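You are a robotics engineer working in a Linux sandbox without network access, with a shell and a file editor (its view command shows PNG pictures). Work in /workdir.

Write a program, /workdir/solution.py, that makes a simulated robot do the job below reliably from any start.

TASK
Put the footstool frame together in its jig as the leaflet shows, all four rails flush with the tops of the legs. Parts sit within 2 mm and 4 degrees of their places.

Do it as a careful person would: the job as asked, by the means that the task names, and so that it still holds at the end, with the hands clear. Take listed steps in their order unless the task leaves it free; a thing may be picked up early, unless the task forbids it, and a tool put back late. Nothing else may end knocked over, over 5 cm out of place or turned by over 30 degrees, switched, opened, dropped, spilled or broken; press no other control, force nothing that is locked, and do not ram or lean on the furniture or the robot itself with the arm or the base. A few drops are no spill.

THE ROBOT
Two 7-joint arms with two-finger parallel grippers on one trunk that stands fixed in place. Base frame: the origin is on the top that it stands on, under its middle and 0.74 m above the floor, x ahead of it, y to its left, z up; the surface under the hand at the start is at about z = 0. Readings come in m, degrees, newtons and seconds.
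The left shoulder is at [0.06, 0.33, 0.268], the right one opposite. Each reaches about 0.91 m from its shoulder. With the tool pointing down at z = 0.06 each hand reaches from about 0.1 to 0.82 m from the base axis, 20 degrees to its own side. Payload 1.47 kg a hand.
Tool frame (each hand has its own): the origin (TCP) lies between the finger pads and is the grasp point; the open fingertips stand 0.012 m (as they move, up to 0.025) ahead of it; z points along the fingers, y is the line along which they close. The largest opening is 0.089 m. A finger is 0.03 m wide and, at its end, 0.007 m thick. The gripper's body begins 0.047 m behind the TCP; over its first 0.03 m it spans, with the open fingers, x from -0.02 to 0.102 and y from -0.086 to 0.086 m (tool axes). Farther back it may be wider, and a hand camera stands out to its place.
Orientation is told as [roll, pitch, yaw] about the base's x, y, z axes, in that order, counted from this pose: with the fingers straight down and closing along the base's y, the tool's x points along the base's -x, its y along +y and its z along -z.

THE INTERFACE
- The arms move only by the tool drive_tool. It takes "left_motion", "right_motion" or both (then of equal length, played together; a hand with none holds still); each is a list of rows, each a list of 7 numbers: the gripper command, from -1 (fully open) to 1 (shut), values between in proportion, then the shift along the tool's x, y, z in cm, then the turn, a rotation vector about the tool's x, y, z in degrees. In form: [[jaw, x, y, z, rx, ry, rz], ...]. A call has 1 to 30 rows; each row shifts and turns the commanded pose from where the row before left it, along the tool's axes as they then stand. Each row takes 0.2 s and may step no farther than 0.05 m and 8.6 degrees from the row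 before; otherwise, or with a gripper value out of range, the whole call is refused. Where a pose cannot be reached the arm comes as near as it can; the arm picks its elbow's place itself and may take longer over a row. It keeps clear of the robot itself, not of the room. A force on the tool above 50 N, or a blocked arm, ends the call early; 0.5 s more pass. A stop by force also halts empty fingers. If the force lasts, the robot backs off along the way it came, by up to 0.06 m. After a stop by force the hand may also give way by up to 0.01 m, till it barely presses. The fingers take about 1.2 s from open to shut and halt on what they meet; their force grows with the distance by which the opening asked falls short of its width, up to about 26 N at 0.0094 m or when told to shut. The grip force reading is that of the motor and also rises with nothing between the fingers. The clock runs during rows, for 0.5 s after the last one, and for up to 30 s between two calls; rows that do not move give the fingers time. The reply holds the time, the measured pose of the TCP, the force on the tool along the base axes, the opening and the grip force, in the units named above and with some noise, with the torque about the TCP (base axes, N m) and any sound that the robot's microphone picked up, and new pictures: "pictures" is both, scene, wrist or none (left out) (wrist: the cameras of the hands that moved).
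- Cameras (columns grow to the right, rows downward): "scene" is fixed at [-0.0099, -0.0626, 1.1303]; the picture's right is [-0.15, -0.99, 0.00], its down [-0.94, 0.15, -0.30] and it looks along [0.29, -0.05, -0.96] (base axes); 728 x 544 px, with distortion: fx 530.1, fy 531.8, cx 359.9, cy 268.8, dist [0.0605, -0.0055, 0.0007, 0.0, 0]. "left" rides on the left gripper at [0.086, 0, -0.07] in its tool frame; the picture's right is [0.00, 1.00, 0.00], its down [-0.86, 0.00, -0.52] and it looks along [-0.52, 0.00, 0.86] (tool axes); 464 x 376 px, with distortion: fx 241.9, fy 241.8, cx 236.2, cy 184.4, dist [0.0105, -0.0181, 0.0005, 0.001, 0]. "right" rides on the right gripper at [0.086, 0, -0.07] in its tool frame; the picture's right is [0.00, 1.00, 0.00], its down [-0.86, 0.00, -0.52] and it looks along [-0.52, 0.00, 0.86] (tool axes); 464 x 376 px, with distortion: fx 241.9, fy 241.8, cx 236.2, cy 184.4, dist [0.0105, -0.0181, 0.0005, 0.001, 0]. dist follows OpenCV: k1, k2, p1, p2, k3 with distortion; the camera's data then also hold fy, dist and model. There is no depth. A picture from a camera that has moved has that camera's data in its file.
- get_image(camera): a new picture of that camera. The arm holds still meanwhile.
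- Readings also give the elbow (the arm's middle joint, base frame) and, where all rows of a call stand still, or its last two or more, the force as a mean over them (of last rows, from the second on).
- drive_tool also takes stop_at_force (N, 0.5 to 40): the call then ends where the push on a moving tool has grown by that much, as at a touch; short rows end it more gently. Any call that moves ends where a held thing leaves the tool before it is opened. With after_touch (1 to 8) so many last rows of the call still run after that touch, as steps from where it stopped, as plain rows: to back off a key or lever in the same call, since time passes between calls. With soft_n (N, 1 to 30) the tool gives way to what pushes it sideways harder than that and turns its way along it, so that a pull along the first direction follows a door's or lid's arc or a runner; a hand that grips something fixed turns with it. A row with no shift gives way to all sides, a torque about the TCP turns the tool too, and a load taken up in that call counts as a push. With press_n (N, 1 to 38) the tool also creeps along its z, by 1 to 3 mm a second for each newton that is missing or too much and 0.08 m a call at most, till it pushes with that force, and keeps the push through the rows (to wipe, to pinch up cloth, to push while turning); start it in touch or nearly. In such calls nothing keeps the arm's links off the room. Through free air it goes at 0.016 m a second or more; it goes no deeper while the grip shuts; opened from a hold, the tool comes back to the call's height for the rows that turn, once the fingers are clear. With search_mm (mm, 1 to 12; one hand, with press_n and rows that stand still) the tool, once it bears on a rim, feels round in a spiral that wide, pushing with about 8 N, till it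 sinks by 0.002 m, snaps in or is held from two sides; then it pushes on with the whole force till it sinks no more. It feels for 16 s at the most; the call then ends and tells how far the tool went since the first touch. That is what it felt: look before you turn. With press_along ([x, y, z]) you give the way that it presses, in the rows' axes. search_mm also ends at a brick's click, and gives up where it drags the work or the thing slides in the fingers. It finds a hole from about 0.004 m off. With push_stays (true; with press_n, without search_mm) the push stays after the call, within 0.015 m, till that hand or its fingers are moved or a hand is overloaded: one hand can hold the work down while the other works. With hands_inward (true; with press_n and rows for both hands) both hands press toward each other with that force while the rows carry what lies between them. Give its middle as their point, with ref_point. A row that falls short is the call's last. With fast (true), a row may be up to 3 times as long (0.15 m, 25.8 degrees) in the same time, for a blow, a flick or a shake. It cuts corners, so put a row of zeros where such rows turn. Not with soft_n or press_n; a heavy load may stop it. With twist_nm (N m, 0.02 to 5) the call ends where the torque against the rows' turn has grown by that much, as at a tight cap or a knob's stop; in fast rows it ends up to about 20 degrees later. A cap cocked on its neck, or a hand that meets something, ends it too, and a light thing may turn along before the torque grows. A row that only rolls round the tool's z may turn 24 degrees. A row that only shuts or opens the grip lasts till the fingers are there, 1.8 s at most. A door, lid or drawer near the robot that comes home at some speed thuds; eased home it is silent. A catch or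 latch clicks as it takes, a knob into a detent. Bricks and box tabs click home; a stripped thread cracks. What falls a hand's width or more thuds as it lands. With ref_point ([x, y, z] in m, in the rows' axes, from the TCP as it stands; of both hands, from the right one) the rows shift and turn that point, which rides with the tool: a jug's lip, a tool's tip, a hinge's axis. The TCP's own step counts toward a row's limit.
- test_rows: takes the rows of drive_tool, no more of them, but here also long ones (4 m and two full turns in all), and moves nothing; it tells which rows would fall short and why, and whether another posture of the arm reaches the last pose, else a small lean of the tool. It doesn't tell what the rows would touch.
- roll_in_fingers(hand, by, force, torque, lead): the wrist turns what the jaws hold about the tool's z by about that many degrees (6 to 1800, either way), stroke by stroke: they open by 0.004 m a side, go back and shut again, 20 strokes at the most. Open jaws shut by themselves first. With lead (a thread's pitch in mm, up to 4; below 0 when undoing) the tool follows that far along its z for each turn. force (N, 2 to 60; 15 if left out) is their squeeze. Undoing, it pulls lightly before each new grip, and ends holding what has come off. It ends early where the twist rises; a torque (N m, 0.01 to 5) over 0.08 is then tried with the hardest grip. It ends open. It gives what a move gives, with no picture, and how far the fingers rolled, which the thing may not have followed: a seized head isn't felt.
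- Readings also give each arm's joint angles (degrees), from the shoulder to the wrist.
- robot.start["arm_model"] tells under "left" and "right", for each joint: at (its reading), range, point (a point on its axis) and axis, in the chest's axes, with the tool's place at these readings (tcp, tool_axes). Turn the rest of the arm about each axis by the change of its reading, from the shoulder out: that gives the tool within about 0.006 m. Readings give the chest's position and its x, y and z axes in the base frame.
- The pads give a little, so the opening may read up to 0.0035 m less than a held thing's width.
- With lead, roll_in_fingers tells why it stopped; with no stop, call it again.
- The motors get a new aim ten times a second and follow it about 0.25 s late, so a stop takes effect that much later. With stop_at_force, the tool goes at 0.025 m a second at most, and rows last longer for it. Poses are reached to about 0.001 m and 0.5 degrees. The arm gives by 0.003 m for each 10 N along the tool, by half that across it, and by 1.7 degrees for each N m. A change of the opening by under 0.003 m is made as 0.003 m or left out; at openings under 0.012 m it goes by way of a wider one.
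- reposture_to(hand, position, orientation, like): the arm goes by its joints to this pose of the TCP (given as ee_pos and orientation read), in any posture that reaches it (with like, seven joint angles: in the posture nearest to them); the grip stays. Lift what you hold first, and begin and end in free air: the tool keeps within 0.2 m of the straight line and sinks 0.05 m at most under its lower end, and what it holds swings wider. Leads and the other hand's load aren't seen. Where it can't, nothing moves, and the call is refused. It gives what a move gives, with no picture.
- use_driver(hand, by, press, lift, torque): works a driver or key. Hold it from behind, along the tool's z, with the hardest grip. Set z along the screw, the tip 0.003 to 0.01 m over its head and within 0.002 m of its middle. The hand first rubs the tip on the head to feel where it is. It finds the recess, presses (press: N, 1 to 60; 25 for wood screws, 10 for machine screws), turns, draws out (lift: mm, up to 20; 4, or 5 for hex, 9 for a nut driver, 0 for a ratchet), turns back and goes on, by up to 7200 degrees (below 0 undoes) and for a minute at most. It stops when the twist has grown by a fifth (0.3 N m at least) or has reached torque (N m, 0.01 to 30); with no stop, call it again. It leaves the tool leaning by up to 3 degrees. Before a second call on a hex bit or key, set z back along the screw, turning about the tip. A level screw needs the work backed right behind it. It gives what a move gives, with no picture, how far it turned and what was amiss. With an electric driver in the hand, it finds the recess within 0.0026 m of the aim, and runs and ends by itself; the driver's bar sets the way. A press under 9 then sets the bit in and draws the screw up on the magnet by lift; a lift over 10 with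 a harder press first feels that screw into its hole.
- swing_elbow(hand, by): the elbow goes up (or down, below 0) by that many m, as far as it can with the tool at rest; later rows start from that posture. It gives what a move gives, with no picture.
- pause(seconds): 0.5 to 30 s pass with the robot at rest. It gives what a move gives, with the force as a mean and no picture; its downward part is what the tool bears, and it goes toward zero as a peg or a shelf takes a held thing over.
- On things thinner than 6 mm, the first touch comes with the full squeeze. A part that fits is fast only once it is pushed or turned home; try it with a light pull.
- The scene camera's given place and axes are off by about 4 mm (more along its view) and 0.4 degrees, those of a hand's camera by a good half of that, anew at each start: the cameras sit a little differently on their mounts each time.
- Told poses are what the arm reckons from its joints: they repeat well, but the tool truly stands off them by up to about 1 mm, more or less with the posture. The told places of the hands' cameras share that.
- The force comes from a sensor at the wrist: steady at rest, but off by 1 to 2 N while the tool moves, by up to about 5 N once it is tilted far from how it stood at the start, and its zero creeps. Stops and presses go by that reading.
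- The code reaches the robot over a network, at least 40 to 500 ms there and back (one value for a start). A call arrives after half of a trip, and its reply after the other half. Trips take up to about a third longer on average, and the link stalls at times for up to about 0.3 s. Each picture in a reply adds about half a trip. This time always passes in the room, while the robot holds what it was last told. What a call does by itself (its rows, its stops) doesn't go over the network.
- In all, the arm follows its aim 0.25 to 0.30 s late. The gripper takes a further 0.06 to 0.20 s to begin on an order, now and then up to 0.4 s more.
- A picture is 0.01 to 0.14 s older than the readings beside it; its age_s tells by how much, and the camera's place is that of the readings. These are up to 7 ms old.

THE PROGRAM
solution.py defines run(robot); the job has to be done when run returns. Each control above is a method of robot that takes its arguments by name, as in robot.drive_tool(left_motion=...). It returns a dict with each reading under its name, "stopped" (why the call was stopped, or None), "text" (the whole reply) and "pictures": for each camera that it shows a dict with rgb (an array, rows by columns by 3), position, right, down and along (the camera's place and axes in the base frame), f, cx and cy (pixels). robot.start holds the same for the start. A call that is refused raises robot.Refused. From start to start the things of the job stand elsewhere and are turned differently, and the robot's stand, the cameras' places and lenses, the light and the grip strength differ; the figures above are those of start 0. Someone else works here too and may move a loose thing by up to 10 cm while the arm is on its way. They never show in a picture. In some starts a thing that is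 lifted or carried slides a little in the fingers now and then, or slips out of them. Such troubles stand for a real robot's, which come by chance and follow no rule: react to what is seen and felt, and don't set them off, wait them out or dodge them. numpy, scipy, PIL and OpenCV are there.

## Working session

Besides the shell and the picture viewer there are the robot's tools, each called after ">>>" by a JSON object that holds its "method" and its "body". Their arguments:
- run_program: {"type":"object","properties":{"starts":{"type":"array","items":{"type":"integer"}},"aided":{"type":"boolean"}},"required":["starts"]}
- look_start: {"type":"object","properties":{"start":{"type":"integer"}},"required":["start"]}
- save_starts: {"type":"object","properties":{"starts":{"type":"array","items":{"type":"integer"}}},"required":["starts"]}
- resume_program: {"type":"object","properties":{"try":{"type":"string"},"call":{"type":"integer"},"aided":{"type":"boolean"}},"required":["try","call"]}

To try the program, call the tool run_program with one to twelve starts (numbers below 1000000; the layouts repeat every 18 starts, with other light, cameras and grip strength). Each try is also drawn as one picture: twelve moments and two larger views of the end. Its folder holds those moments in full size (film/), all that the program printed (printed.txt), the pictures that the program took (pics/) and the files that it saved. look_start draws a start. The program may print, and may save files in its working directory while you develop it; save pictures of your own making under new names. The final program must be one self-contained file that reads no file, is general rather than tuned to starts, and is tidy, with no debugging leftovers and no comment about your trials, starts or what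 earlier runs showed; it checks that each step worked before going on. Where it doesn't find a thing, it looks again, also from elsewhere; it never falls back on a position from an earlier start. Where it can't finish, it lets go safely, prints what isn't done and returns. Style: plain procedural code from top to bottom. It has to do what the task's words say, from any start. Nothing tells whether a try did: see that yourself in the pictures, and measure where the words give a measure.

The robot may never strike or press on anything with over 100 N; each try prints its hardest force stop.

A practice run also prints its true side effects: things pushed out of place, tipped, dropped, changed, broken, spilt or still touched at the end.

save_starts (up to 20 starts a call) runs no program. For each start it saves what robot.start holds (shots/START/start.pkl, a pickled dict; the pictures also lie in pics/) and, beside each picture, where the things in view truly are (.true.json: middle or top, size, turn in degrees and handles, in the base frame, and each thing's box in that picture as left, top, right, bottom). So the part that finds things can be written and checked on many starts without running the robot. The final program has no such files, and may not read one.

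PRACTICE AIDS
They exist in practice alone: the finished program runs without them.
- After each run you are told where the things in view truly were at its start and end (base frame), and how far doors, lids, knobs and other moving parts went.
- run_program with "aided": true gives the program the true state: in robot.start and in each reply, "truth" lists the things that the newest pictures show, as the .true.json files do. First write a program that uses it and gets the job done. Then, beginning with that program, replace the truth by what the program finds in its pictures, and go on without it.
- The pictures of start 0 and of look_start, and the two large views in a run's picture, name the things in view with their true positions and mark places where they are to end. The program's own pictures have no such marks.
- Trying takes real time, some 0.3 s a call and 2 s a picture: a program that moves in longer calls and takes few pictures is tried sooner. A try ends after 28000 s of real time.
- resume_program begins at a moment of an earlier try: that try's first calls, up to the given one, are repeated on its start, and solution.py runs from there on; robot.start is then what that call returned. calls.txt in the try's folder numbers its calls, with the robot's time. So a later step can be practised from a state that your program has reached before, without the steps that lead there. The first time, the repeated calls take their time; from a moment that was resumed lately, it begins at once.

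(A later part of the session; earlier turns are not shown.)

```bash
cd /workdir && cat src/3_vision.py
```

```text
# ---------------------------------------------------------------- pictures

MOUNT = shift(0.086, 0, -0.07) @ turn(Z, 90) @ turn(X, -31.14)
SHADE_AND_HUES = np.float32([[1 / 3, 1 / 3, 1 / 3], [2, -2, 0], [0, 1.3, -1.3]]).T


def make_view(job, hand, picture, opening):
    """A hand camera's picture with its pose and the pixels that the hand itself leaves free."""
    told = shift(*picture["position"])
    told[:3, :3] = Rotation.from_matrix(np.transpose([picture[key] for key in ("right", "down", "along")])).as_matrix()
    rgb = cv2.GaussianBlur(picture["rgb"].astype(np.float32), (0, 0), 0.6)
    tones = np.log(rgb + 10) @ SHADE_AND_HUES
    tones[..., 1:] = cv2.GaussianBlur(tones[..., 1:], (0, 0), 0.8)
    view = {"hand": hand, "lens": picture, "tool": told @ inv(MOUNT), "camera": told @ job["camera_error"][hand],
            "rgb": rgb, "tones": tones, "fingers": finger_boxes(opening), "free": np.zeros(rgb.shape[:2], np.uint8)}
    view["free"][4:-16, 4:-4] = 1
    for bounds in view["fingers"]:
        corners = project(view, moved(view["tool"], skin(bounds[None], 0.01) * [1.1, 1, 1.05]))
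        cv2.fillConvexPoly(view["free"], cv2.convexHull(corners.clip(-2000, 2000).astype(np.int32)), 0)
    field = edge_field(tones) * view["free"]
    view["edges"] = cv2.GaussianBlur(np.float32(np.dstack([field.real, field.imag])), (0, 0), 1.0)
    return view


def project(view, points):
    local = moved(inv(view["camera"]), points)
    depth = np.maximum(local[..., 2], 1e-3)
    x, y, lens = local[..., 0] / depth, local[..., 1] / depth, view["lens"]
    k1, k2, p1, p2 = lens["dist"][:4]
    square = np.minimum(x * x + y * y, 3)
    gain = 1 + k1 * square + k2 * square ** 2 + 2 * np.clip(p1 * y + p2 * x, -0.01, 0.01)
    return np.stack([lens["f"] * (x * gain + p2 * square) + lens["cx"],
                     lens["fy"] * (y * gain + p1 * square) + lens["cy"]], -1)


def sample(image, pixels, mode=cv2.INTER_LINEAR):
    return cv2.remap(image, pixels.clip(-9, 9999).astype(np.float32), None, mode)


def as_complex(vectors):
    return vectors[..., 0] + 1j * vectors[..., 1]


def edge_field(tones):
    """For each pixel the edge's normal as a squared complex number, about 1 long where the edge is clear."""
    gx, gy = (cv2.Sobel(tones, cv2.CV_32F, dx, 1 - dx, scale=1 / 8) for dx in (1, 0))
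    energy = (gx * gx + gy * gy).sum(2)
    return ((gx + 1j * gy) ** 2).sum(2) / (0.5 * energy + cv2.GaussianBlur(energy, (0, 0), 2) + 0.025 ** 2)


# ---------------------------------------------------------------- fitting edges

def in_sight(view, kind, pose):
    pixels = project(view, moved(pose, SHAPES[kind]["points"][::7]))
    return ((pixels > 0) & (pixels < view["free"].shape[::-1])).all(1).any()


def hidden(points, eye, pose, boxes, margin):
    """Which points a body hides from the eye."""
    local = moved(inv(pose), points)[:, None]
    rays = moved(inv(pose), eye[None]) - local + 1e-12
    a, b = (boxes[:, 0] - margin - local) / rays, (boxes[:, 1] + margin - local) / rays
    enter, leave = np.minimum(a, b).max(2), np.maximum(a, b).min(2)
    return ((enter < leave) & (leave > 0) & (enter < 1)).any(1)


def visible_edges(view, kind, pose, others):
    """Index, pixel and pixel step along the edge of each edge point in sight."""
    shape, eye = SHAPES[kind], view["camera"][:3, 3]
    points = moved(pose, shape["points"])
    pixels = project(view, points)
    index = np.nonzero(((pixels > 5) & (pixels < np.subtract(view["free"].shape[::-1], (6, 18)))).all(1))[0]
    bodies = [(pose, shape["boxes"], -5e-5), (view["tool"], view["fingers"], 0.0003)]
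    for body in bodies + [(at, SHAPES[other]["boxes"], 0.002) for other, at in others]:
        index = index[~hidden(points[index], eye, *body)]
    steps = project(view, points[index] + 0.005 * shape["tangents"][index] @ pose[:3, :3].T) - pixels[index]
    return index, as_complex(pixels[index]), as_complex(steps)


def clear_edges(view, kind, pose, others):
    """The edge points in sight that have no other edge close beside them, with their normals in the picture."""
    index, pixels, steps = visible_edges(view, kind, pose, others)
    along = steps / (np.abs(steps) + 1e-9)
    offsets = (pixels[None] - pixels[:, None]) / along[:, None]
    edge = SHAPES[kind]["edge"][index]
    crowded = ((np.abs(offsets.imag) < 2.2) & (np.abs(offsets.real) < 0.7 * np.abs(steps))
               & (np.abs((along[None] / along[:, None]).real) > 0.85) & (edge[None] != edge[:, None]))
    keep = ~crowded.any(1) & (np.abs(steps) > 0.7)
    if kind == "jig":
        keep &= SHAPES[kind]["points"][index, 2] > JIG_TOP - 1e-4
    return index[keep], pixels[keep], 1j * along[keep]


def find_edges(view, pixels, normals, reach):
    """Along each normal, the offset of the best edge nearby, its contrast, and which side is the brighter."""
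    offsets = np.arange(-reach - 1.5, reach + 1.6, 0.5)
    profile = 0
    for aside in (-0.8, 0, 0.8):
        spots = pixels[:, None] + normals[:, None] * (offsets + 1j * aside)
        profile = profile + sample(view["rgb"], np.dstack([spots.real, spots.imag]), cv2.INTER_CUBIC) / 3
    slope = profile[:, 2:] - profile[:, :-2]
    contrast = np.linalg.norm(slope @ (SHADE_AND_HUES * [1.7, 1.3, 1.3]), axis=2) / (profile.mean((1, 2))[:, None] + 25)
    before, here, after = contrast[:, :-2], contrast[:, 1:-1], contrast[:, 2:]
    peaks = np.where((here >= before) & (here > after), here, 0)
    best = np.arange(len(pixels)), (np.sqrt(peaks) * np.exp(-0.7 * (offsets[2:-2] / reach) ** 2)).argmax(1)
    fine = 0.25 * (before - after)[best] / np.minimum((before - 2 * here + after)[best], -1e-9)
    return offsets[2:-2][best[1]] + fine.clip(-0.5, 0.5), peaks[best], np.sign(slope[:, 1:-1].sum(2)[best])


def agreement(view, points, tangents):
    """How well the picture's edges run along the tangents at the points, from -1 to 1."""
    pixels = project(view, points)
    along = as_complex(project(view, points + 0.002 * tangents) - pixels) + 1e-9
    return -(as_complex(sample(view["edges"], pixels)) * (np.abs(along) / along) ** 2).real


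def match_scores(views, kind, poses, stride=2):
    """For each of a stack of poses near one another, how well the edges that face the cameras match the pictures."""
    points, tangents, outwards, edges = (SHAPES[kind][key][::stride] for key in ("points", "tangents", "outwards", "edge"))
    weights, scores = np.bincount(edges)[edges] ** -0.4, np.zeros(len(poses))
    for view in views:
        if in_sight(view, kind, poses[0]):
            facing = (outwards * (moved(inv(poses), view["camera"][None, :3, 3]) - points)).max(2) > 0
            scores += (facing * agreement(view, moved(poses, points), tangents @ np.swapaxes(poses[:, :3, :3], 1, 2))) @ weights
    return scores


def best_match(views, kind, poses):
    return poses[match_scores(views, kind, poses).argmax()]


def fit_edges(views, bodies, move, spreads, others=(), reaches=(3, 2, 1.5)):
    """Fit values, expected within their spreads of zero, so that the bodies, moved by move(view, values), lie on
    the pictures' edges. Returns the values, the share of edge points that found an edge, and how many are in sight.
    One more value, fitted along, is how far blur pushes every edge toward its brighter side."""
    spreads = np.append(spreads, 0.2)
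    scaled, share, count = np.zeros(len(spreads)), 0.0, 0
    nudges = np.vstack([np.zeros(len(spreads)), 1e-3 * np.eye(len(spreads))[:-1]])
    for reach in reaches:
        slopes, gaps, trusts, edges = [], [], [], []
        for view in views:
            if not any(in_sight(view, *body) for body in bodies):
                continue
            moves = np.array([move(view, values[:-1]) for values in (scaled + nudges) * spreads])
            for number, (kind, pose) in enumerate(bodies):
                rest = [(other, moves[0] @ at) for other, at in bodies if at is not pose]
                index, pixels, normals = clear_edges(view, kind, moves[0] @ pose, rest + list(others))
                if len(index) < 8:
                    continue
                offsets, contrast, brighter = find_edges(view, pixels, normals, reach)
                across = (as_complex(project(view, moved(moves @ pose, SHAPES[kind]["points"][index]))) / normals).real
                slopes.append(np.column_stack([(across[1:] - across[0]).T / 1e-3, brighter * spreads[-1]]))
                gaps.append(offsets - brighter * spreads[-1] * scaled[-1])
                trusts.append(np.clip(contrast / 0.04 - 0.7, 0, 1))
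                edges.append(SHAPES[kind]["edge"][index] + 100 * number)
        if not slopes:
            return np.zeros(len(spreads) - 1), 0.0, 0
        slopes, gaps, trusts, edges = map(np.concatenate, (slopes, gaps, trusts, edges))
        step = np.zeros(len(spreads))
        for width in reach * np.array([1, 0.7, 0.5, 0.35, 0.3, 0.3]):
            weights = trusts / (1 + ((gaps - slopes @ step) / width) ** 2) ** 2
            step = np.linalg.solve(slopes.T @ (slopes * weights[:, None]) + np.eye(len(step)),
                                   slopes.T @ (weights * gaps) - scaled)
        scaled += step
        share = np.average(trusts * (np.abs(gaps - slopes @ step) < 0.8), weights=np.bincount(edges)[edges] ** -0.4)
        count = len(gaps)
    return (scaled * spreads)[:-1], share, count


def evidence(view, kind, pose):
    """How much the edges in sight speak for a pose, a short edge counting nearly as much as a long one."""
    index = visible_edges(view, kind, pose, [])[0]
    if len(index) == 0:
        return 0.0
    points, tangents, edges = (SHAPES[kind][key][index] for key in ("points", "tangents", "edge"))
    return (agreement(view, moved(pose, points[None]), tangents @ pose[:3, :3].T)[0] - 0.2) @ np.bincount(edges)[edges] ** -0.6


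def about(frame, values):
    """A small move, told in a frame, as it acts in the base frame."""
    return frame @ twist(values) @ inv(frame)


def refine(views, kind, pose, spreads, others=(), reaches=(3, 2, 1.5), frame=None):
    """A pose fitted to the pictures, with its share and count of edge points. The spreads hold in the frame given,
    or else along the base's axes at the pose."""
    frame = shift(*pose[:3, 3]) if frame is None else frame
    values, share, count = fit_edges(views, [(kind, pose)], lambda _, change: about(frame, change), spreads, others, reaches)
    return about(frame, values) @ pose, share, count


ON_TABLE = (0.005, 0.005, 0.0005, 0.05, 0.05, 4)


def best_shift(views, bodies, others, shifts):
    """The shift that best puts the bodies' edges in sight on those of the pictures; near edges count most."""
    scores = np.zeros(len(shifts))
    for view, (kind, pose) in itertools.product(views, bodies):
        index = clear_edges(view, kind, pose, [body for body in bodies if body[1] is not pose] + others)[0]
        if len(index):
            points, tangents, edges = (SHAPES[kind][key][index] for key in ("points", "tangents", "edge"))
            points = moved(pose, points)
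            weights = np.bincount(edges)[edges] ** -0.4 / np.linalg.norm(points - view["camera"][:3, 3], axis=1)
            scores += agreement(view, points + shifts[:, None], tangents @ pose[:3, :3].T) @ weights
    return shift(*shifts[scores.argmax()])


def locate(job, view, but):
    """Correct a view's pose so that the jig and what sits in it, but for one part, appear where they are known to be."""
    fixed = [("jig", job["jig"])] + [(part["kind"], part["pose"]) for part in parts_in(job, "seated") if part is not but]
    others = [(part["kind"], part["pose"]) for part in parts_in(job, "loose") + [but]]
    shifts = np.array(list(itertools.product(steps(0.003, 0.0005), steps(0.003, 0.0005), steps(0.001, 0.001))))
    rough = best_shift([view], fixed, others, shifts)
    values, share, count = fit_edges([view], fixed, lambda _, change: inv(about(view["tool"], change)) @ rough,
                                     (0.001, 0.001, 0.001, 0.15, 0.15, 0.15), others)
    note('locate', show(inv(view["tool"]) @ inv(rough) @ view["tool"] @ twist(values)), round(share, 2), count)  # dev
    if share > 0.45 and count > 40:
        correction = inv(rough) @ about(view["tool"], values)
        view["tool"], view["camera"] = correction @ view["tool"], correction @ view["camera"]
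    return share > 0.45 and count > 40


def bodies_of(job, but):
    """Kind and pose of all known things that may hide the given one."""
    bodies = [(kind, job[kind]) for kind in ("jig", "leaflet") if job[kind] is not None and kind != but]
    return bodies + [(part["kind"], part["pose"]) for part in job["parts"] if part is not but and part["state"] != "lost"]


# ---------------------------------------------------------------- finding things on the table

CELL = 0.003


def level_map(views, height, area, channels=slice(3)):
    """The edges of all views drawn onto a level plane, where only those at that height agree."""
    xs, ys = (np.arange(low, high, CELL) for low, high in area.T)
    grid = np.dstack(np.broadcast_arrays(xs[None], ys[:, None], height))
    total, weight = 0, 0.5
    for view in views:
        pixels = project(view, grid)
        free = cv2.erode(sample(view["free"], pixels, cv2.INTER_NEAREST), np.ones((3, 3)))
        trust = free * np.minimum(1, 0.5 / np.linalg.norm(grid - view["camera"][:3, 3], axis=2)) ** 3
        total = total + edge_field(sample(view["tones"], pixels)[..., channels]) * trust
        weight = weight + trust
    return (total / weight).astype(np.complex64)


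def guesses(field, area, kind, rest, yaws, count, side=1):
    """The poses at which the outline of a shape's top (side 1) or bottom (side -1) best matches a level map."""
    shape = SHAPES[kind]
    points, tangents = moved(rest, shape["points"]), shape["tangents"] @ rest[:3, :3].T
    top = side * points[:, 2] > (side * points[:, 2]).max() - 1e-4
    weights = np.bincount(shape["edge"][top])[shape["edge"][top]] ** -0.4
    size = [fft.next_fast_len(length + 75) for length in field.shape]
    spectrum = fft.fft2(field, size)
    best, best_yaw = np.zeros(field.shape, np.float32), np.zeros(field.shape)
    for yaw in yaws:
        spin = np.exp(1j * np.radians(yaw))
        cells = np.round(as_complex(points[top]) * spin / CELL)
        pattern = np.zeros(size, np.complex64)
        np.add.at(pattern, (cells.imag.astype(int), cells.real.astype(int)),
                  (1j * as_complex(tangents[top]) * spin) ** 2 * weights / weights.sum())
        score = fft.ifft2(spectrum * fft.fft2(pattern).conj()).real[:len(field), :field.shape[1]]
        best_yaw[score > best] = yaw
        best = np.maximum(best, score)
    rows, columns = np.nonzero((best == cv2.dilate(best, np.ones((7, 7)))) & (best > 0.1))
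    order = np.argsort(-best[rows, columns])[:count]
    return [shift(*(area[0] + CELL * np.array([column, row]))) @ turn(Z, best_yaw[row, column]) @ rest
            for row, column in zip(rows[order], columns[order])]


def find_jig(job, views):
    """Find the jig, and with it how each camera sits on its mount."""
    def move(view, values):
        error = values[6:12] if view["hand"] == "left" else values[12:]
        return inv(about(view["camera"], error)) @ about(guess, values)

    spreads = ON_TABLE + (0.002, 0.002, 0.003, 0.2, 0.2, 0.25) * 2
    for guess in guesses(level_map(views, JIG_TOP, TABLE), TABLE, "jig", np.eye(4), np.arange(-90, 90, 2.5), 3):
        values, share, count = fit_edges(views, [("jig", guess)], move, spreads, reaches=(4, 3, 2, 1.5))
        if share > 0.6 and count > 500:
            job["jig"] = guess @ twist(values)
            job["camera_error"] = {"left": twist(values[6:12]), "right": twist(values[12:])}
            for view in views:
                view["camera"] = view["camera"] @ job["camera_error"][view["hand"]]
            note('jig', show(job["jig"]), round(share, 2), *map(show, job["camera_error"].values()))  # dev
            return


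def find_leaflet(views):
    """The leaflet's board, from its lower edge and then its two sloping sides."""
    field, rest = level_map(views, 0.005, TABLE, slice(1, 3)), shift(z=0.005) @ turn(Y, LEAFLET_LEAN)
    slides = np.array([shift(x, y) @ turn(Z, yaw) @ rest for y in steps(0.09, 0.004)
                       for x in steps(0.003, 0.003) for yaw in steps(0.7, 0.7)])
    fits = [refine(views, "leaflet", best_match(views, "leaflet", guess @ slides), ON_TABLE)
            for guess in guesses(field, TABLE, "leaflet", np.eye(4), np.arange(-40, 41, 1.5), 5, side=-1)]
    pose, share, count = max(fits, key=lambda fit: fit[1] ** 2 * fit[2], default=(None, 0, 0))
    note('leaflet', show(pose), round(share, 2), count)  # dev
    return pose if share > 0.6 and count > 150 else None


BEHIND_LEAFLET = box((0, 0.2), (-0.2, 0.2), (-0.1, 0.3))[None]


def steps(limit, step):
    """Values from -limit to limit, the smallest first."""
    return sorted(np.arange(-round(limit / step), round(limit / step) + 1) * step, key=abs)


def unexplained(view, bodies):
    """The view without the edges of the known things."""
    known = np.zeros_like(view["free"])
    for kind, pose in bodies:
        if kind == "leaflet":
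            corners = project(view, moved(pose, SHAPES[kind]["points"]))
            cv2.fillConvexPoly(known, cv2.convexHull(corners.clip(-2000, 2000).astype(np.int32)), 1)
        _, pixels, along = visible_edges(view, kind, pose, [body for body in bodies if body[1] is not pose])
        ends = np.stack([pixels - 0.6 * along, pixels + 0.6 * along], 1)
        cv2.polylines(known, np.dstack([ends.real, ends.imag]).round().astype(np.int32), False, 1)
    free = view["free"] * (1 - cv2.dilate(known, np.ones((5, 5))))
    return dict(view, free=free, edges=view["edges"] * free[..., None])


def straight_edges(view):
    """The straight edges of a picture, each as the rays from the camera through its two ends."""
    found, lens = [np.array([[[0, 0], [99, 0]]], np.float32)], view["lens"]
    for tones, gain in zip(np.moveaxis(view["tones"], 2, 0), (90, 250, 250)):
        lines = cv2.createLineSegmentDetector().detect(np.uint8(np.clip(128 + gain * (tones - np.median(tones)), 0, 255)))[0]
        found += [] if lines is None else [lines.reshape(-1, 2, 2)]
    ends = np.concatenate(found)
    free = sample(view["free"], np.linspace(ends[:, 0], ends[:, 1], 9), cv2.INTER_NEAREST).mean(0)
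    matrix = np.array([[lens["f"], 0, lens["cx"]], [0, lens["fy"], lens["cy"]], [0, 0, 1]])
    flat = cv2.undistortPoints(ends.reshape(-1, 1, 2), matrix, np.array(lens["dist"])).reshape(-1, 2, 2)
    rays = np.dstack([flat, np.ones((len(flat), 2))]) @ view["camera"][:3, :3].T
    return rays[(free > 0.5) & (np.linalg.norm(ends[:, 1] - ends[:, 0], axis=1) > 16)]


def crossed_edges(eyes, rays):
    """Ends of the lines over the table that a straight edge of one picture and one of another may both show."""
    planes = [np.cross(ends[:, 0], ends[:, 1]) for ends in rays]
    planes = [normals / np.linalg.norm(normals, axis=1, keepdims=True) for normals in planes]
    hits = [eyes[a] + rays[a][:, None] * ((planes[b] @ (eyes[b] - eyes[a]))[:, None]
                                          / (np.einsum("iek,jk->ije", rays[a], planes[b]) + 1e-12))[..., None]
            for a, b in ((0, 1), (1, 0))]
    ends = np.concatenate([hits[0], np.swapaxes(hits[1], 0, 1)], 2)
    over_table = ((ends > [*TABLE[0], -0.005]) & (ends < [*TABLE[1], 0.26])).all((2, 3)) & (ends[..., 2].max(2) > 0.006)
    ends = ends[over_table & (np.abs(planes[0] @ planes[1].T) < 0.97)]
    order = np.einsum("nek,nk->ne", ends, ends[:, 1] - ends[:, 0]).argsort(1)
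    ends = np.take_along_axis(ends, order[..., None], 1)[order[:, 0] // 2 != order[:, 1] // 2]
    shared, whole = (np.linalg.norm(ends[:, a] - ends[:, b], axis=1) for a, b in ((1, 2), (0, 3)))
    return ends[(shared > 0.03) & (shared > 0.4 * whole) & (whole > 0.06) & (whole < 0.3)][:, [0, 3]]


def lines_in_space(job, views, count):
    """Frames with x along the straight edges over the table on which the views agree best."""
    edges = [(view["camera"][:3, 3], straight_edges(view)) for view in views]
    ends = np.concatenate([crossed_edges(*zip(a, b)) for a, b in itertools.combinations(edges, 2)])
    ends = ends[np.abs(ends[..., 1] - job["jig"][1, 3] + 0.08).max(1) < 0.69]
    for arm in job["arms"].values():
        ends = ends[np.linalg.norm(ends.mean(1)[:, :2] - arm["points"][0, :2], axis=1) > 0.08][:32000]
    if len(ends) == 0:
        return
    points, lengths = np.linspace(ends[:, 0], ends[:, 1], 10, axis=1), np.linalg.norm(ends[:, 1] - ends[:, 0], axis=1)
    along = (ends[:, 1] - ends[:, 0]) / lengths[:, None]
    seen = sum(agreement(view, points, along[:, None]).mean(1) for view in views)
    shown = sum(sample(view["free"], project(view, points), cv2.INTER_NEAREST).mean(1) for view in views)
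    scores = seen / (shown + 3) * lengths ** 0.25
    for _ in range(count):
        best = scores.argmax()
        frame = shift(*ends[best].mean(0))
        frame[:3, :3] = Rotation.align_vectors(along[[best]], X[None])[0].as_matrix()
        local = moved(inv(frame), ends)
        scores[(np.linalg.norm(local[..., 1:], axis=2).max(1) < 0.009) & (np.abs(local[..., 0].mean(1)) < 0.1)] = -1
        yield frame


LENGTHWISE = {"leg": (turn(Y, 90), turn(Y, -90)), "long": (np.eye(4), turn(X, 180)), "short": (np.eye(4), turn(X, 180))}


def fits_in(kind, poses, bodies):
    """Which poses keep a part over the table and out of the known things."""
    cloud = moved(poses, skin(SHAPES[kind]["bounds"][None] + [[0.004], [-0.004]], 0.02))
    free = cloud[..., 2].min(-1) > -0.001
    for other, at in bodies:
        boxes = BEHIND_LEAFLET if other == "leaflet" else SHAPES[other]["boxes"]
        free &= inside(boxes, moved(inv(at), cloud)).mean(-1) < 0.04
    return free


def parts_on_line(views, kinds, line, bodies):
    """The likely kinds and poses of a part that has one of its long edges on a line."""
    found = []
    for kind in kinds:
        lying = LENGTHWISE[kind]
        _, wide, high = size_along(kind, lying[0][:3, :3].T) / 2
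        rolls = np.array([line @ turn(X, roll) @ shift(0, side * wide, high) for roll in range(0, 360, 10)
                          for side in ((1,) if kind == "leg" else (1, -1))])
        scores = np.max([match_scores(views, kind, rolls @ way, 5) for way in lying], axis=0)
        scores[moved(rolls @ lying[0], SHAPES[kind]["points"][::5])[..., 2].min(1) < -0.02] = -1
        poses = np.array([roll @ shift(slide) @ way for roll in rolls[np.argsort(-scores)[:2]] for way in lying
                          for slide in steps(0.075, 0.003)])
        scores = match_scores(views, kind, poses, 3) * fits_in(kind, poses, bodies)
        found.append((scores.max(), kind, poses[scores.argmax()]))
    return [(kind, pose) for score, kind, pose in found if score > 0.55 * max(1, *(rival[0] for rival in found))]


def best_slide(views, kind, pose):
    """The pose slid along the part, and perhaps turned over, to where it matches best."""
    lying = LENGTHWISE[kind]
    return best_match(views, kind, np.array([pose @ inv(lying[0]) @ shift(slide) @ way
                                             for way in lying for slide in steps(0.021, 0.0015)]))


def settled(views, kind, pose, bodies):
    """A guess at a part's pose fitted to the views, and how well it then shows. If it shows about as well resting
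    on the table, it is taken to do so."""
    pose, share, count = refine(views, kind, pose, (0.004, 0.004, 0.004, 4, 4, 4), bodies, (4, 3, 2))
    if share < 0.3:
        return 0.0, kind, pose
    pose, share, count = refine(views, kind, best_slide(views, kind, pose), (0.002, 0.002, 0.002, 2, 2, 2), bodies)
    up = np.eye(3)[np.abs(pose[2, :3]).argmax()]
    up *= np.sign(pose[2, :3] @ up)
    level = shift(*pose[:2, 3], size_along(kind, up) / 2)
    level[:3, :3] = Rotation.align_vectors(Z[None], (pose[:3, :3] @ up)[None])[0].as_matrix() @ pose[:3, :3]
    if np.linalg.norm(moved(level - pose, SHAPES[kind]["points"]), axis=1).max() < 0.015:
        level = refine(views, kind, level, ON_TABLE, bodies, (5, 3, 2))[0]
        level, level_share, _ = refine(views, kind, level if kind == "leg" else best_slide(views, kind, level), ON_TABLE, bodies)
        if level_share > share - 0.04:
            pose, share = level, level_share
    return share * count / (count + 40), kind, pose


def wood_of(views, pose):
    """Which rail's wood shows along a rail at this pose: against the table, oak is yellow and walnut red."""
    hues = []
    for view in views:
        pixels = project(view, moved(pose, np.linspace(-0.09 * X, 0.09 * X, 30)))[None]
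        tones = sample(view["tones"], pixels)[sample(view["free"], pixels, cv2.INTER_NEAREST) > 0]
        hues += list((tones - np.median(view["tones"][::4, ::4][view["free"][::4, ::4] > 0], axis=0)) @ [0, -1, 1])
    return "long" if hues and np.median(hues) > -0.11 else "short"


def missing_kinds(job):
    return [kind for kind in COUNT if sum(part["kind"] == kind for part in job["parts"]) < COUNT[kind]]


def find_parts(job, views):
    """Add the missing parts to the job's, however they stand, lie or lean, the plainest first."""
    known = None
    while missing_kinds(job) and known != len(job["parts"]):
        known, bodies = len(job["parts"]), bodies_of(job, None)
        rest = [unexplained(view, bodies) for view in views]
        tries = [guess for line in lines_in_space(job, rest, 24) for guess in parts_on_line(rest, missing_kinds(job), line, bodies)]
        if "leg" in missing_kinds(job):
            tops = level_map(rest, LEG_HEIGHT, TABLE)
            tries += [("leg", pose) for pose in guesses(tops, TABLE, "leg", shift(z=LEG_HEIGHT / 2), range(0, 90, 6), 8)]
        fits = [settled(views, kind, pose, bodies) for k, (kind, pose) in enumerate(tries)
                if not any(other == kind and close(at, pose, 0.004, 8) for other, at in tries[:k])]
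        fits = sorted((fit for fit in fits if fit[1] in ("leg", wood_of(views, fit[2]))), key=lambda fit: -fit[0])
        for share, kind, pose in fits:
            if share > max(0.48, fits[0][0] - 0.15) and kind in missing_kinds(job) and fits_in(kind, pose, bodies_of(job, None)):
                job["parts"].append({"kind": kind, "pose": pose, "state": "loose"})
                note('found', kind, show(pose), round(share, 2))  # dev
```

```bash
cd /workdir && cat src/4_plan.py
```

```text
# ---------------------------------------------------------------- choosing moves

PARK = (-30, 0.27, 0.42)
SYMMETRY = {"leg": (0, 90, 180, 270), "long": (0, 180), "short": (0, 180)}
BACK_OFF = 0.075


def parts_in(job, state, kind=None):
    return [part for part in job["parts"] if part["state"] == state and kind in (None, part["kind"])]


def kinds_before(kind):
    return list(COUNT)[:list(COUNT).index(kind)]


def seats(job, kind):
    """Where the parts of a kind belong."""
    across, along, level = NOTCH_AT["short"], NOTCH_AT["long"], FRAME_TOP - RAIL_HEIGHT / 2
    places = {"leg": [shift(x, y, FRAME_TOP - LEG_HEIGHT / 2) for x in (across, -across) for y in (-along, along)],
              "long": [shift(x, 0, level) @ turn(Z, 90) for x in (across, -across)],
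              "short": [shift(0, y, level) for y in (-along, along)]}
    return [job["jig"] @ place for place in places[kind]]


def open_seats(job, kind):
    return [seat for seat in seats(job, kind)
            if all(apart(seat, part["pose"])[0] > 0.03 for part in parts_in(job, "seated", kind))]


def size_along(kind, directions):
    return np.diff(SHAPES[kind]["bounds"], axis=0)[0] @ np.abs(directions).round()


def outline(part):
    return moved(part["pose"], skin(SHAPES[part["kind"]]["boxes"], 0.006))


def on_jig(job, part):
    return (np.abs(moved(inv(job["jig"]), outline(part))[:, :2]) < SHAPES["jig"]["bounds"][1, :2] - 0.002).all(1).any()


def free_above(part, others):
    """Whether a part can rise from its pose, or come down to it, without meeting the other parts."""
    cloud = outline(part)[None] + np.arange(0.004, 0.2, 0.007)[:, None, None] * Z
    return not any(inside(SHAPES[other["kind"]]["boxes"] + [[0.002], [-0.002]], moved(inv(other["pose"]), cloud)).any()
                   for other in others if other is not part and apart(other["pose"], part["pose"])[0] < 0.35)


def grasps(kind, pose, seating):
    """Ways to take a part from above: the tool's pose on it, and a cost. Those for seating are deep, nearly along
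    the part's upright axis, and keep a rail's nearer end in the camera's sight."""
    found = []
    for (top, side), sign in itertools.product(itertools.permutations(range(3), 2), (1, -1)):
        up, closing, frame = sign * np.eye(3)[top], np.eye(3)[side], np.eye(4)
        frame[:3, :3] = np.column_stack([np.cross(closing, up), closing, up])
        length, width, tall = size_along(kind, frame[:3, :3])
        if width > 0.06 or pose[2, :3] @ up < 0.5 or seating and up[2] < 1:
            continue
        if tall > 0.1:
            offsets, depths = [0], [0.049]
        elif seating:
            offsets, depths = [0.04, 0.055] if kind == "long" else [0.028], [0.03]
        else:
            offsets, depths = np.linspace(-1, 1, 7) * (length / 2 - 0.02), [0.03, 0.0085][:1 + (tall > 0.02)]
        fingers = finger_boxes(width)
        tips, body = skin(fingers[:1], 1), skin(np.vstack([PALM, fingers[[3, 7]]]), 0.01)
        for yaw, offset, depth, pitch in itertools.product((0, 180), offsets, depths, steps(15 if seating else 45, 15)):
            tool = frame @ turn(Z, yaw) @ shift(-offset, 0, tall / 2) @ turn(Y, pitch) @ DOWN
            reach = tall / 2 - (moved(inv(frame) @ tool, tips)[:, 2]).min()
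            tool = shift(*up * (reach - min(depth, tall - 0.003))) @ tool
            if (pose @ tool)[2, 2] < -0.4 and distance_to_box(moved(tool, body), SHAPES[kind]["bounds"]).min() > 0.004:
                found.append((tool, abs(pitch) / 15 + 20 * abs(offset) + 3 * (depth < 0.01)))
    return found


def gripped_width(kind, grasp):
    return size_along(kind, grasp[:3, 1])


def effort(job, hand, tools, opening, skip=(), lift=0.15):
    """For each tool pose, how hard it is to come in, work there and lift away; infinite where it can't be done."""
    tools, points = np.array(tools).reshape(-1, 4, 4), hand_points(opening)
    cost, backed = np.zeros(len(tools)), tools @ shift(z=-BACK_OFF)
    for poses in (tools, tools @ shift(z=-0.03), backed, raised(tools, lift / 3), raised(tools, lift), raised(backed, lift / 2)):
        left = np.nonzero(np.isfinite(cost))[0]
        if len(left):
            joints, reached = postures(job["arms"][hand], poses[left])
            room = room_for_points(job, hand, poses[left], points, skip)
            arm_room = room_for_arm(job, hand, joints, points)
            spare = np.degrees(np.abs(joints[..., None] - job["arms"][hand]["limits"]).min(2))
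            spare = np.minimum(spare[:, :6].min(1), 170 - np.degrees(np.abs(joints[:, 6])))
            here = (0.012 / np.maximum(room, 1e-4) + 0.01 / np.maximum(arm_room, 1e-4) + 20 / (np.abs(spare) + 3)
                    + np.degrees(np.abs(joints[:, 6])) / 200 + np.linalg.norm(poses[left, :3, 3] - job["arms"][hand]["points"][0], axis=1) * 3)
            cost[left] = np.maximum(cost[left], np.where(reached & (room > 0.002) & (arm_room > 0.004) & (spare > 0.5), here, np.inf))
    return cost


def with_hands_parked(job):
    return dict(job, reading={**job["reading"], **job["parked"]})


def ways_to_take(job, part, seating):
    """The ways in which either hand can take a part, each with the opening to come down with, the easiest first."""
    found, ways = {}, grasps(part["kind"], part["pose"], seating)
    widths = np.array([gripped_width(part["kind"], grasp) for grasp, _ in ways])
    for hand, width, (spare, extra) in itertools.product(HANDS, set(widths), ((0.02, 0.0), (0.011, 0.5), (0.006, 1.5))):
        index = np.nonzero(widths == width)[0]
        for k, cost in zip(index, effort(job, hand, [part["pose"] @ ways[k][0] for k in index], width + spare, [part])):
            if cost + extra + ways[k][1] < found.get((hand, k), {"cost": np.inf})["cost"]:
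                found[hand, k] = {"cost": cost + extra + ways[k][1], "hand": hand, "part": part, "grasp": ways[k][0],
                                  "opening": width + spare}
    return sorted(found.values(), key=lambda move: move["cost"])


def best_seat(job, hand, part, grasp):
    """The open seat, turned as suits the hand best with this grasp, and its cost. Far seats are filled first."""
    kind, others = part["kind"], [other for other in parts_in(job, "loose") if other is not part]
    places = [seat @ turn(Z, yaw) for seat in open_seats(job, kind) for yaw in SYMMETRY[kind]]
    costs = effort(job, hand, [place @ grasp for place in places], gripped_width(kind, grasp) + 0.015, [part], lift=0.08)
    for k, place in enumerate(places):
        costs[k] -= 6 * min((apart(place, other["pose"])[0] for other in others if other["kind"] == kind), default=0)
        if not free_above({"kind": kind, "pose": place}, [other for other in others if on_jig(job, other)]):
            costs[k] = np.inf
    return places[costs.argmin()], costs.min()


def seating_moves(job, part):
    """Ways to take a loose part and seat it directly."""
    moves = []
    for move in ways_to_take(job, part, seating=True):
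        if sum(other["hand"] == move["hand"] for other in moves) < 2:
            move["cost"] += best_seat(job, move["hand"], part, move["grasp"])[1] + 6 * apart(part["pose"], job["jig"])[0]
            moves += [move] if np.isfinite(move["cost"]) else []
    return moves


def spots_for(job, hand, part, grasp, rest):
    """Free spots of the table on which a hand can put a part down, turned as told, with this grasp; the easiest first."""
    kind = part["kind"]
    if (rest @ grasp)[2, 2] > -0.3:
        return []
    spots = np.array([shift(x, job["jig"][1, 3] + y, size_along(kind, rest[2, :3]) / 2) @ turn(Z, yaw) @ rest
                      for yaw in range(0, 360, 45) for x in np.arange(0.13, 0.54, 0.05) for y in steps(0.55, 0.05)])
    cloud = moved(spots, skin(SHAPES[kind]["bounds"][None], 0.03))
    room = np.min([distance_to_box(moved(inv(pose), cloud), bounds).min(1) for pose, bounds in obstacles(job, [part])], axis=0)
    on_table = (np.abs(cloud[..., :2] - [0.335, job["jig"][1, 3]]) < [0.285, 0.57]).all((1, 2))
    costs = np.where((room > 0.035) & on_table, 0.1 / np.maximum(room, 0.01) + 4 * np.linalg.norm(spots[:, :2, 3] - part["pose"][:2, 3], axis=1), np.inf)
    best = np.argsort(costs)[:min(250, np.isfinite(costs).sum())]
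    costs = costs[best] + effort(job, hand, spots[best] @ grasp, gripped_width(kind, grasp) + 0.02, [part])
    return spots[best][np.argsort(costs)[:np.isfinite(costs).sum()]]


def standing_moves(job, part):
    """Ways to take a loose part by any grasp and stand it where it can be taken for seating."""
    for move in [move for move in ways_to_take(job, part, seating=False) if move["grasp"][2, 2] < -0.3][:10]:
        for spot in spots_for(job, move["hand"], part, move["grasp"], np.eye(4))[:10]:
            there = dict(part, pose=spot, state="loose")
            if ways_to_take(dict(job, parts=[there if one is part else one for one in job["parts"]]), there, seating=True):
                yield dict(move, spot=spot)
                break


def any_spots(job, hand, part, grasp):
    """Free spots for a part: upright if the grasp allows, else on a side."""
    sides = [turn(X, 90), turn(X, -90)] + ([turn(Y, 90), turn(Y, -90)] if part["kind"] == "leg" else [turn(X, 180)])
    for rest in [np.eye(4)] + sorted(sides, key=lambda side: (side @ grasp)[2, 2]):
        yield from spots_for(job, hand, part, grasp, rest)[:4]


def clearing_moves(job, part):
    """Ways to move a part to a free spot."""
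    for move in ways_to_take(job, part, seating=False)[:6]:
        for spot in itertools.islice(any_spots(job, move["hand"], part, move["grasp"]), 1):
            yield dict(move, spot=spot)


def with_hand_at(job, hand, joints, opening):
    return dict(job, reading={**job["reading"], hand + "_joint angles": np.degrees(joints), hand + "_gripper_width": opening})


def best_meeting(job, giver, part, grasp):
    """A pose in the air, low over free table if may be, at which the other hand can take a part over with a grasp
    for seating, and that grasp."""
    taker, kind, width = other_hand(giver), part["kind"], gripped_width(part["kind"], grasp)
    seconds = [second for second, _ in grasps(kind, np.eye(4), seating=True) if abs(second[2, 2]) > 0.99
               and np.linalg.norm((second - grasp)[:3, 3]) > 0.06 and best_seat(job, taker, part, second)[1] < np.inf]
    turns = [turn(Z, yaw) @ turn(Y, tilt) @ turn(X, roll) @ turn(Y, 90 * (kind == "leg")) for yaw in range(0, 360, 30)
             for tilt in ((-45, -90) if kind == "leg" else (0,)) for roll in range(0, 360, 90 if kind == "leg" else 15)]
    leans = np.array([max((pose @ grasp)[2, 2], -pose[2, 2]) for pose in turns])
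    poses = np.array([shift(x, y, z) @ pose for pose, lean in zip(turns, leans) if lean < leans.min() + 0.15
                      for x in (0.28, 0.4) for y in steps(0.42, 0.07) for z in (0.09, 0.15, 0.24, 0.34)])
    room = room_for_points(job, giver, poses, skin(SHAPES[kind]["bounds"][None], 0.03), [part])
    over_jig = distance_to_box(moved(inv(job["jig"]), poses[:, :3, 3] * [1, 1, 0]), SHAPES["jig"]["bounds"]) < 0.1
    way = np.linalg.norm(poses[:, :2, 3] - part["pose"][:2, 3], axis=1)
    costs = np.where(room > 0.03, 15 * poses[:, 2, 3] + 5 * over_jig + 12 * way, np.inf)
    costs[room > 0.03] += effort(job, giver, poses[room > 0.03] @ grasp, width + 0.03, [part], lift=0.0)
    best = np.argsort(costs)[:min(500, np.isfinite(costs).sum())]
    options = [(cost, pose, second) for second in seconds for pose, cost in zip(
        poses[best], costs[best] + effort(job, taker, poses[best] @ second, gripped_width(kind, second) + 0.03, [part], lift=0.0))]
    for cost, pose, second in sorted(options, key=lambda option: option[0])[:30]:
        there = with_hand_at(job, giver, postures(job["arms"][giver], [pose @ grasp])[0][0], width + 0.02)
        if np.isfinite(cost + effort(there, taker, [pose @ second], gripped_width(kind, second) + 0.025, [part], lift=0.0)[0]):
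            return pose, second
    return None


def passing_moves(job, part):
    """Ways to take a loose part and turn it upright by passing it to the other hand."""
    moves = [move for move in ways_to_take(job, part, seating=False) if np.linalg.norm(move["grasp"][:3, 3]) > 0.04]
    for move in moves[:8]:
        meeting = best_meeting(job, move["hand"], part, move["grasp"])
        if meeting is not None:
            yield dict(move, meeting=meeting)


def possible_moves(job, kind):
    """Moves toward seating one more part of a kind, parts that lie in the jig's way going first: directly, else by
    way of a better place or grasp, else by first taking away a neighbour."""
    job = with_hands_parked(job)
    strays = [part for part in parts_in(job, "loose") if on_jig(job, part)]
    for wanted in (strays, [part for part in parts_in(job, "loose", kind) if not on_jig(job, part)]):
        free = [part for part in wanted if free_above(part, job["parts"])]
        due = [part for part in free if part["kind"] == kind]
        yield from sorted((move for part in due for move in seating_moves(job, part)), key=lambda move: move["cost"])
        for moves, parts in ((standing_moves, due), (passing_moves, due), (clearing_moves, free)):
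            for part in parts:
                yield from moves(job, part)
        gaps = [(min(distance_to_box(moved(inv(other["pose"]), outline(part)), SHAPES[other["kind"]]["bounds"]).min()
                     for part in wanted) + 0.03 * (other["state"] == "seated"), other)
                for other in job["parts"] if wanted and not any(other is part for part in wanted)]
        for gap, other in sorted(gaps, key=lambda entry: entry[0]):
            if gap < 0.09 and free_above(other, job["parts"]):
                yield from clearing_moves(job, other)
```

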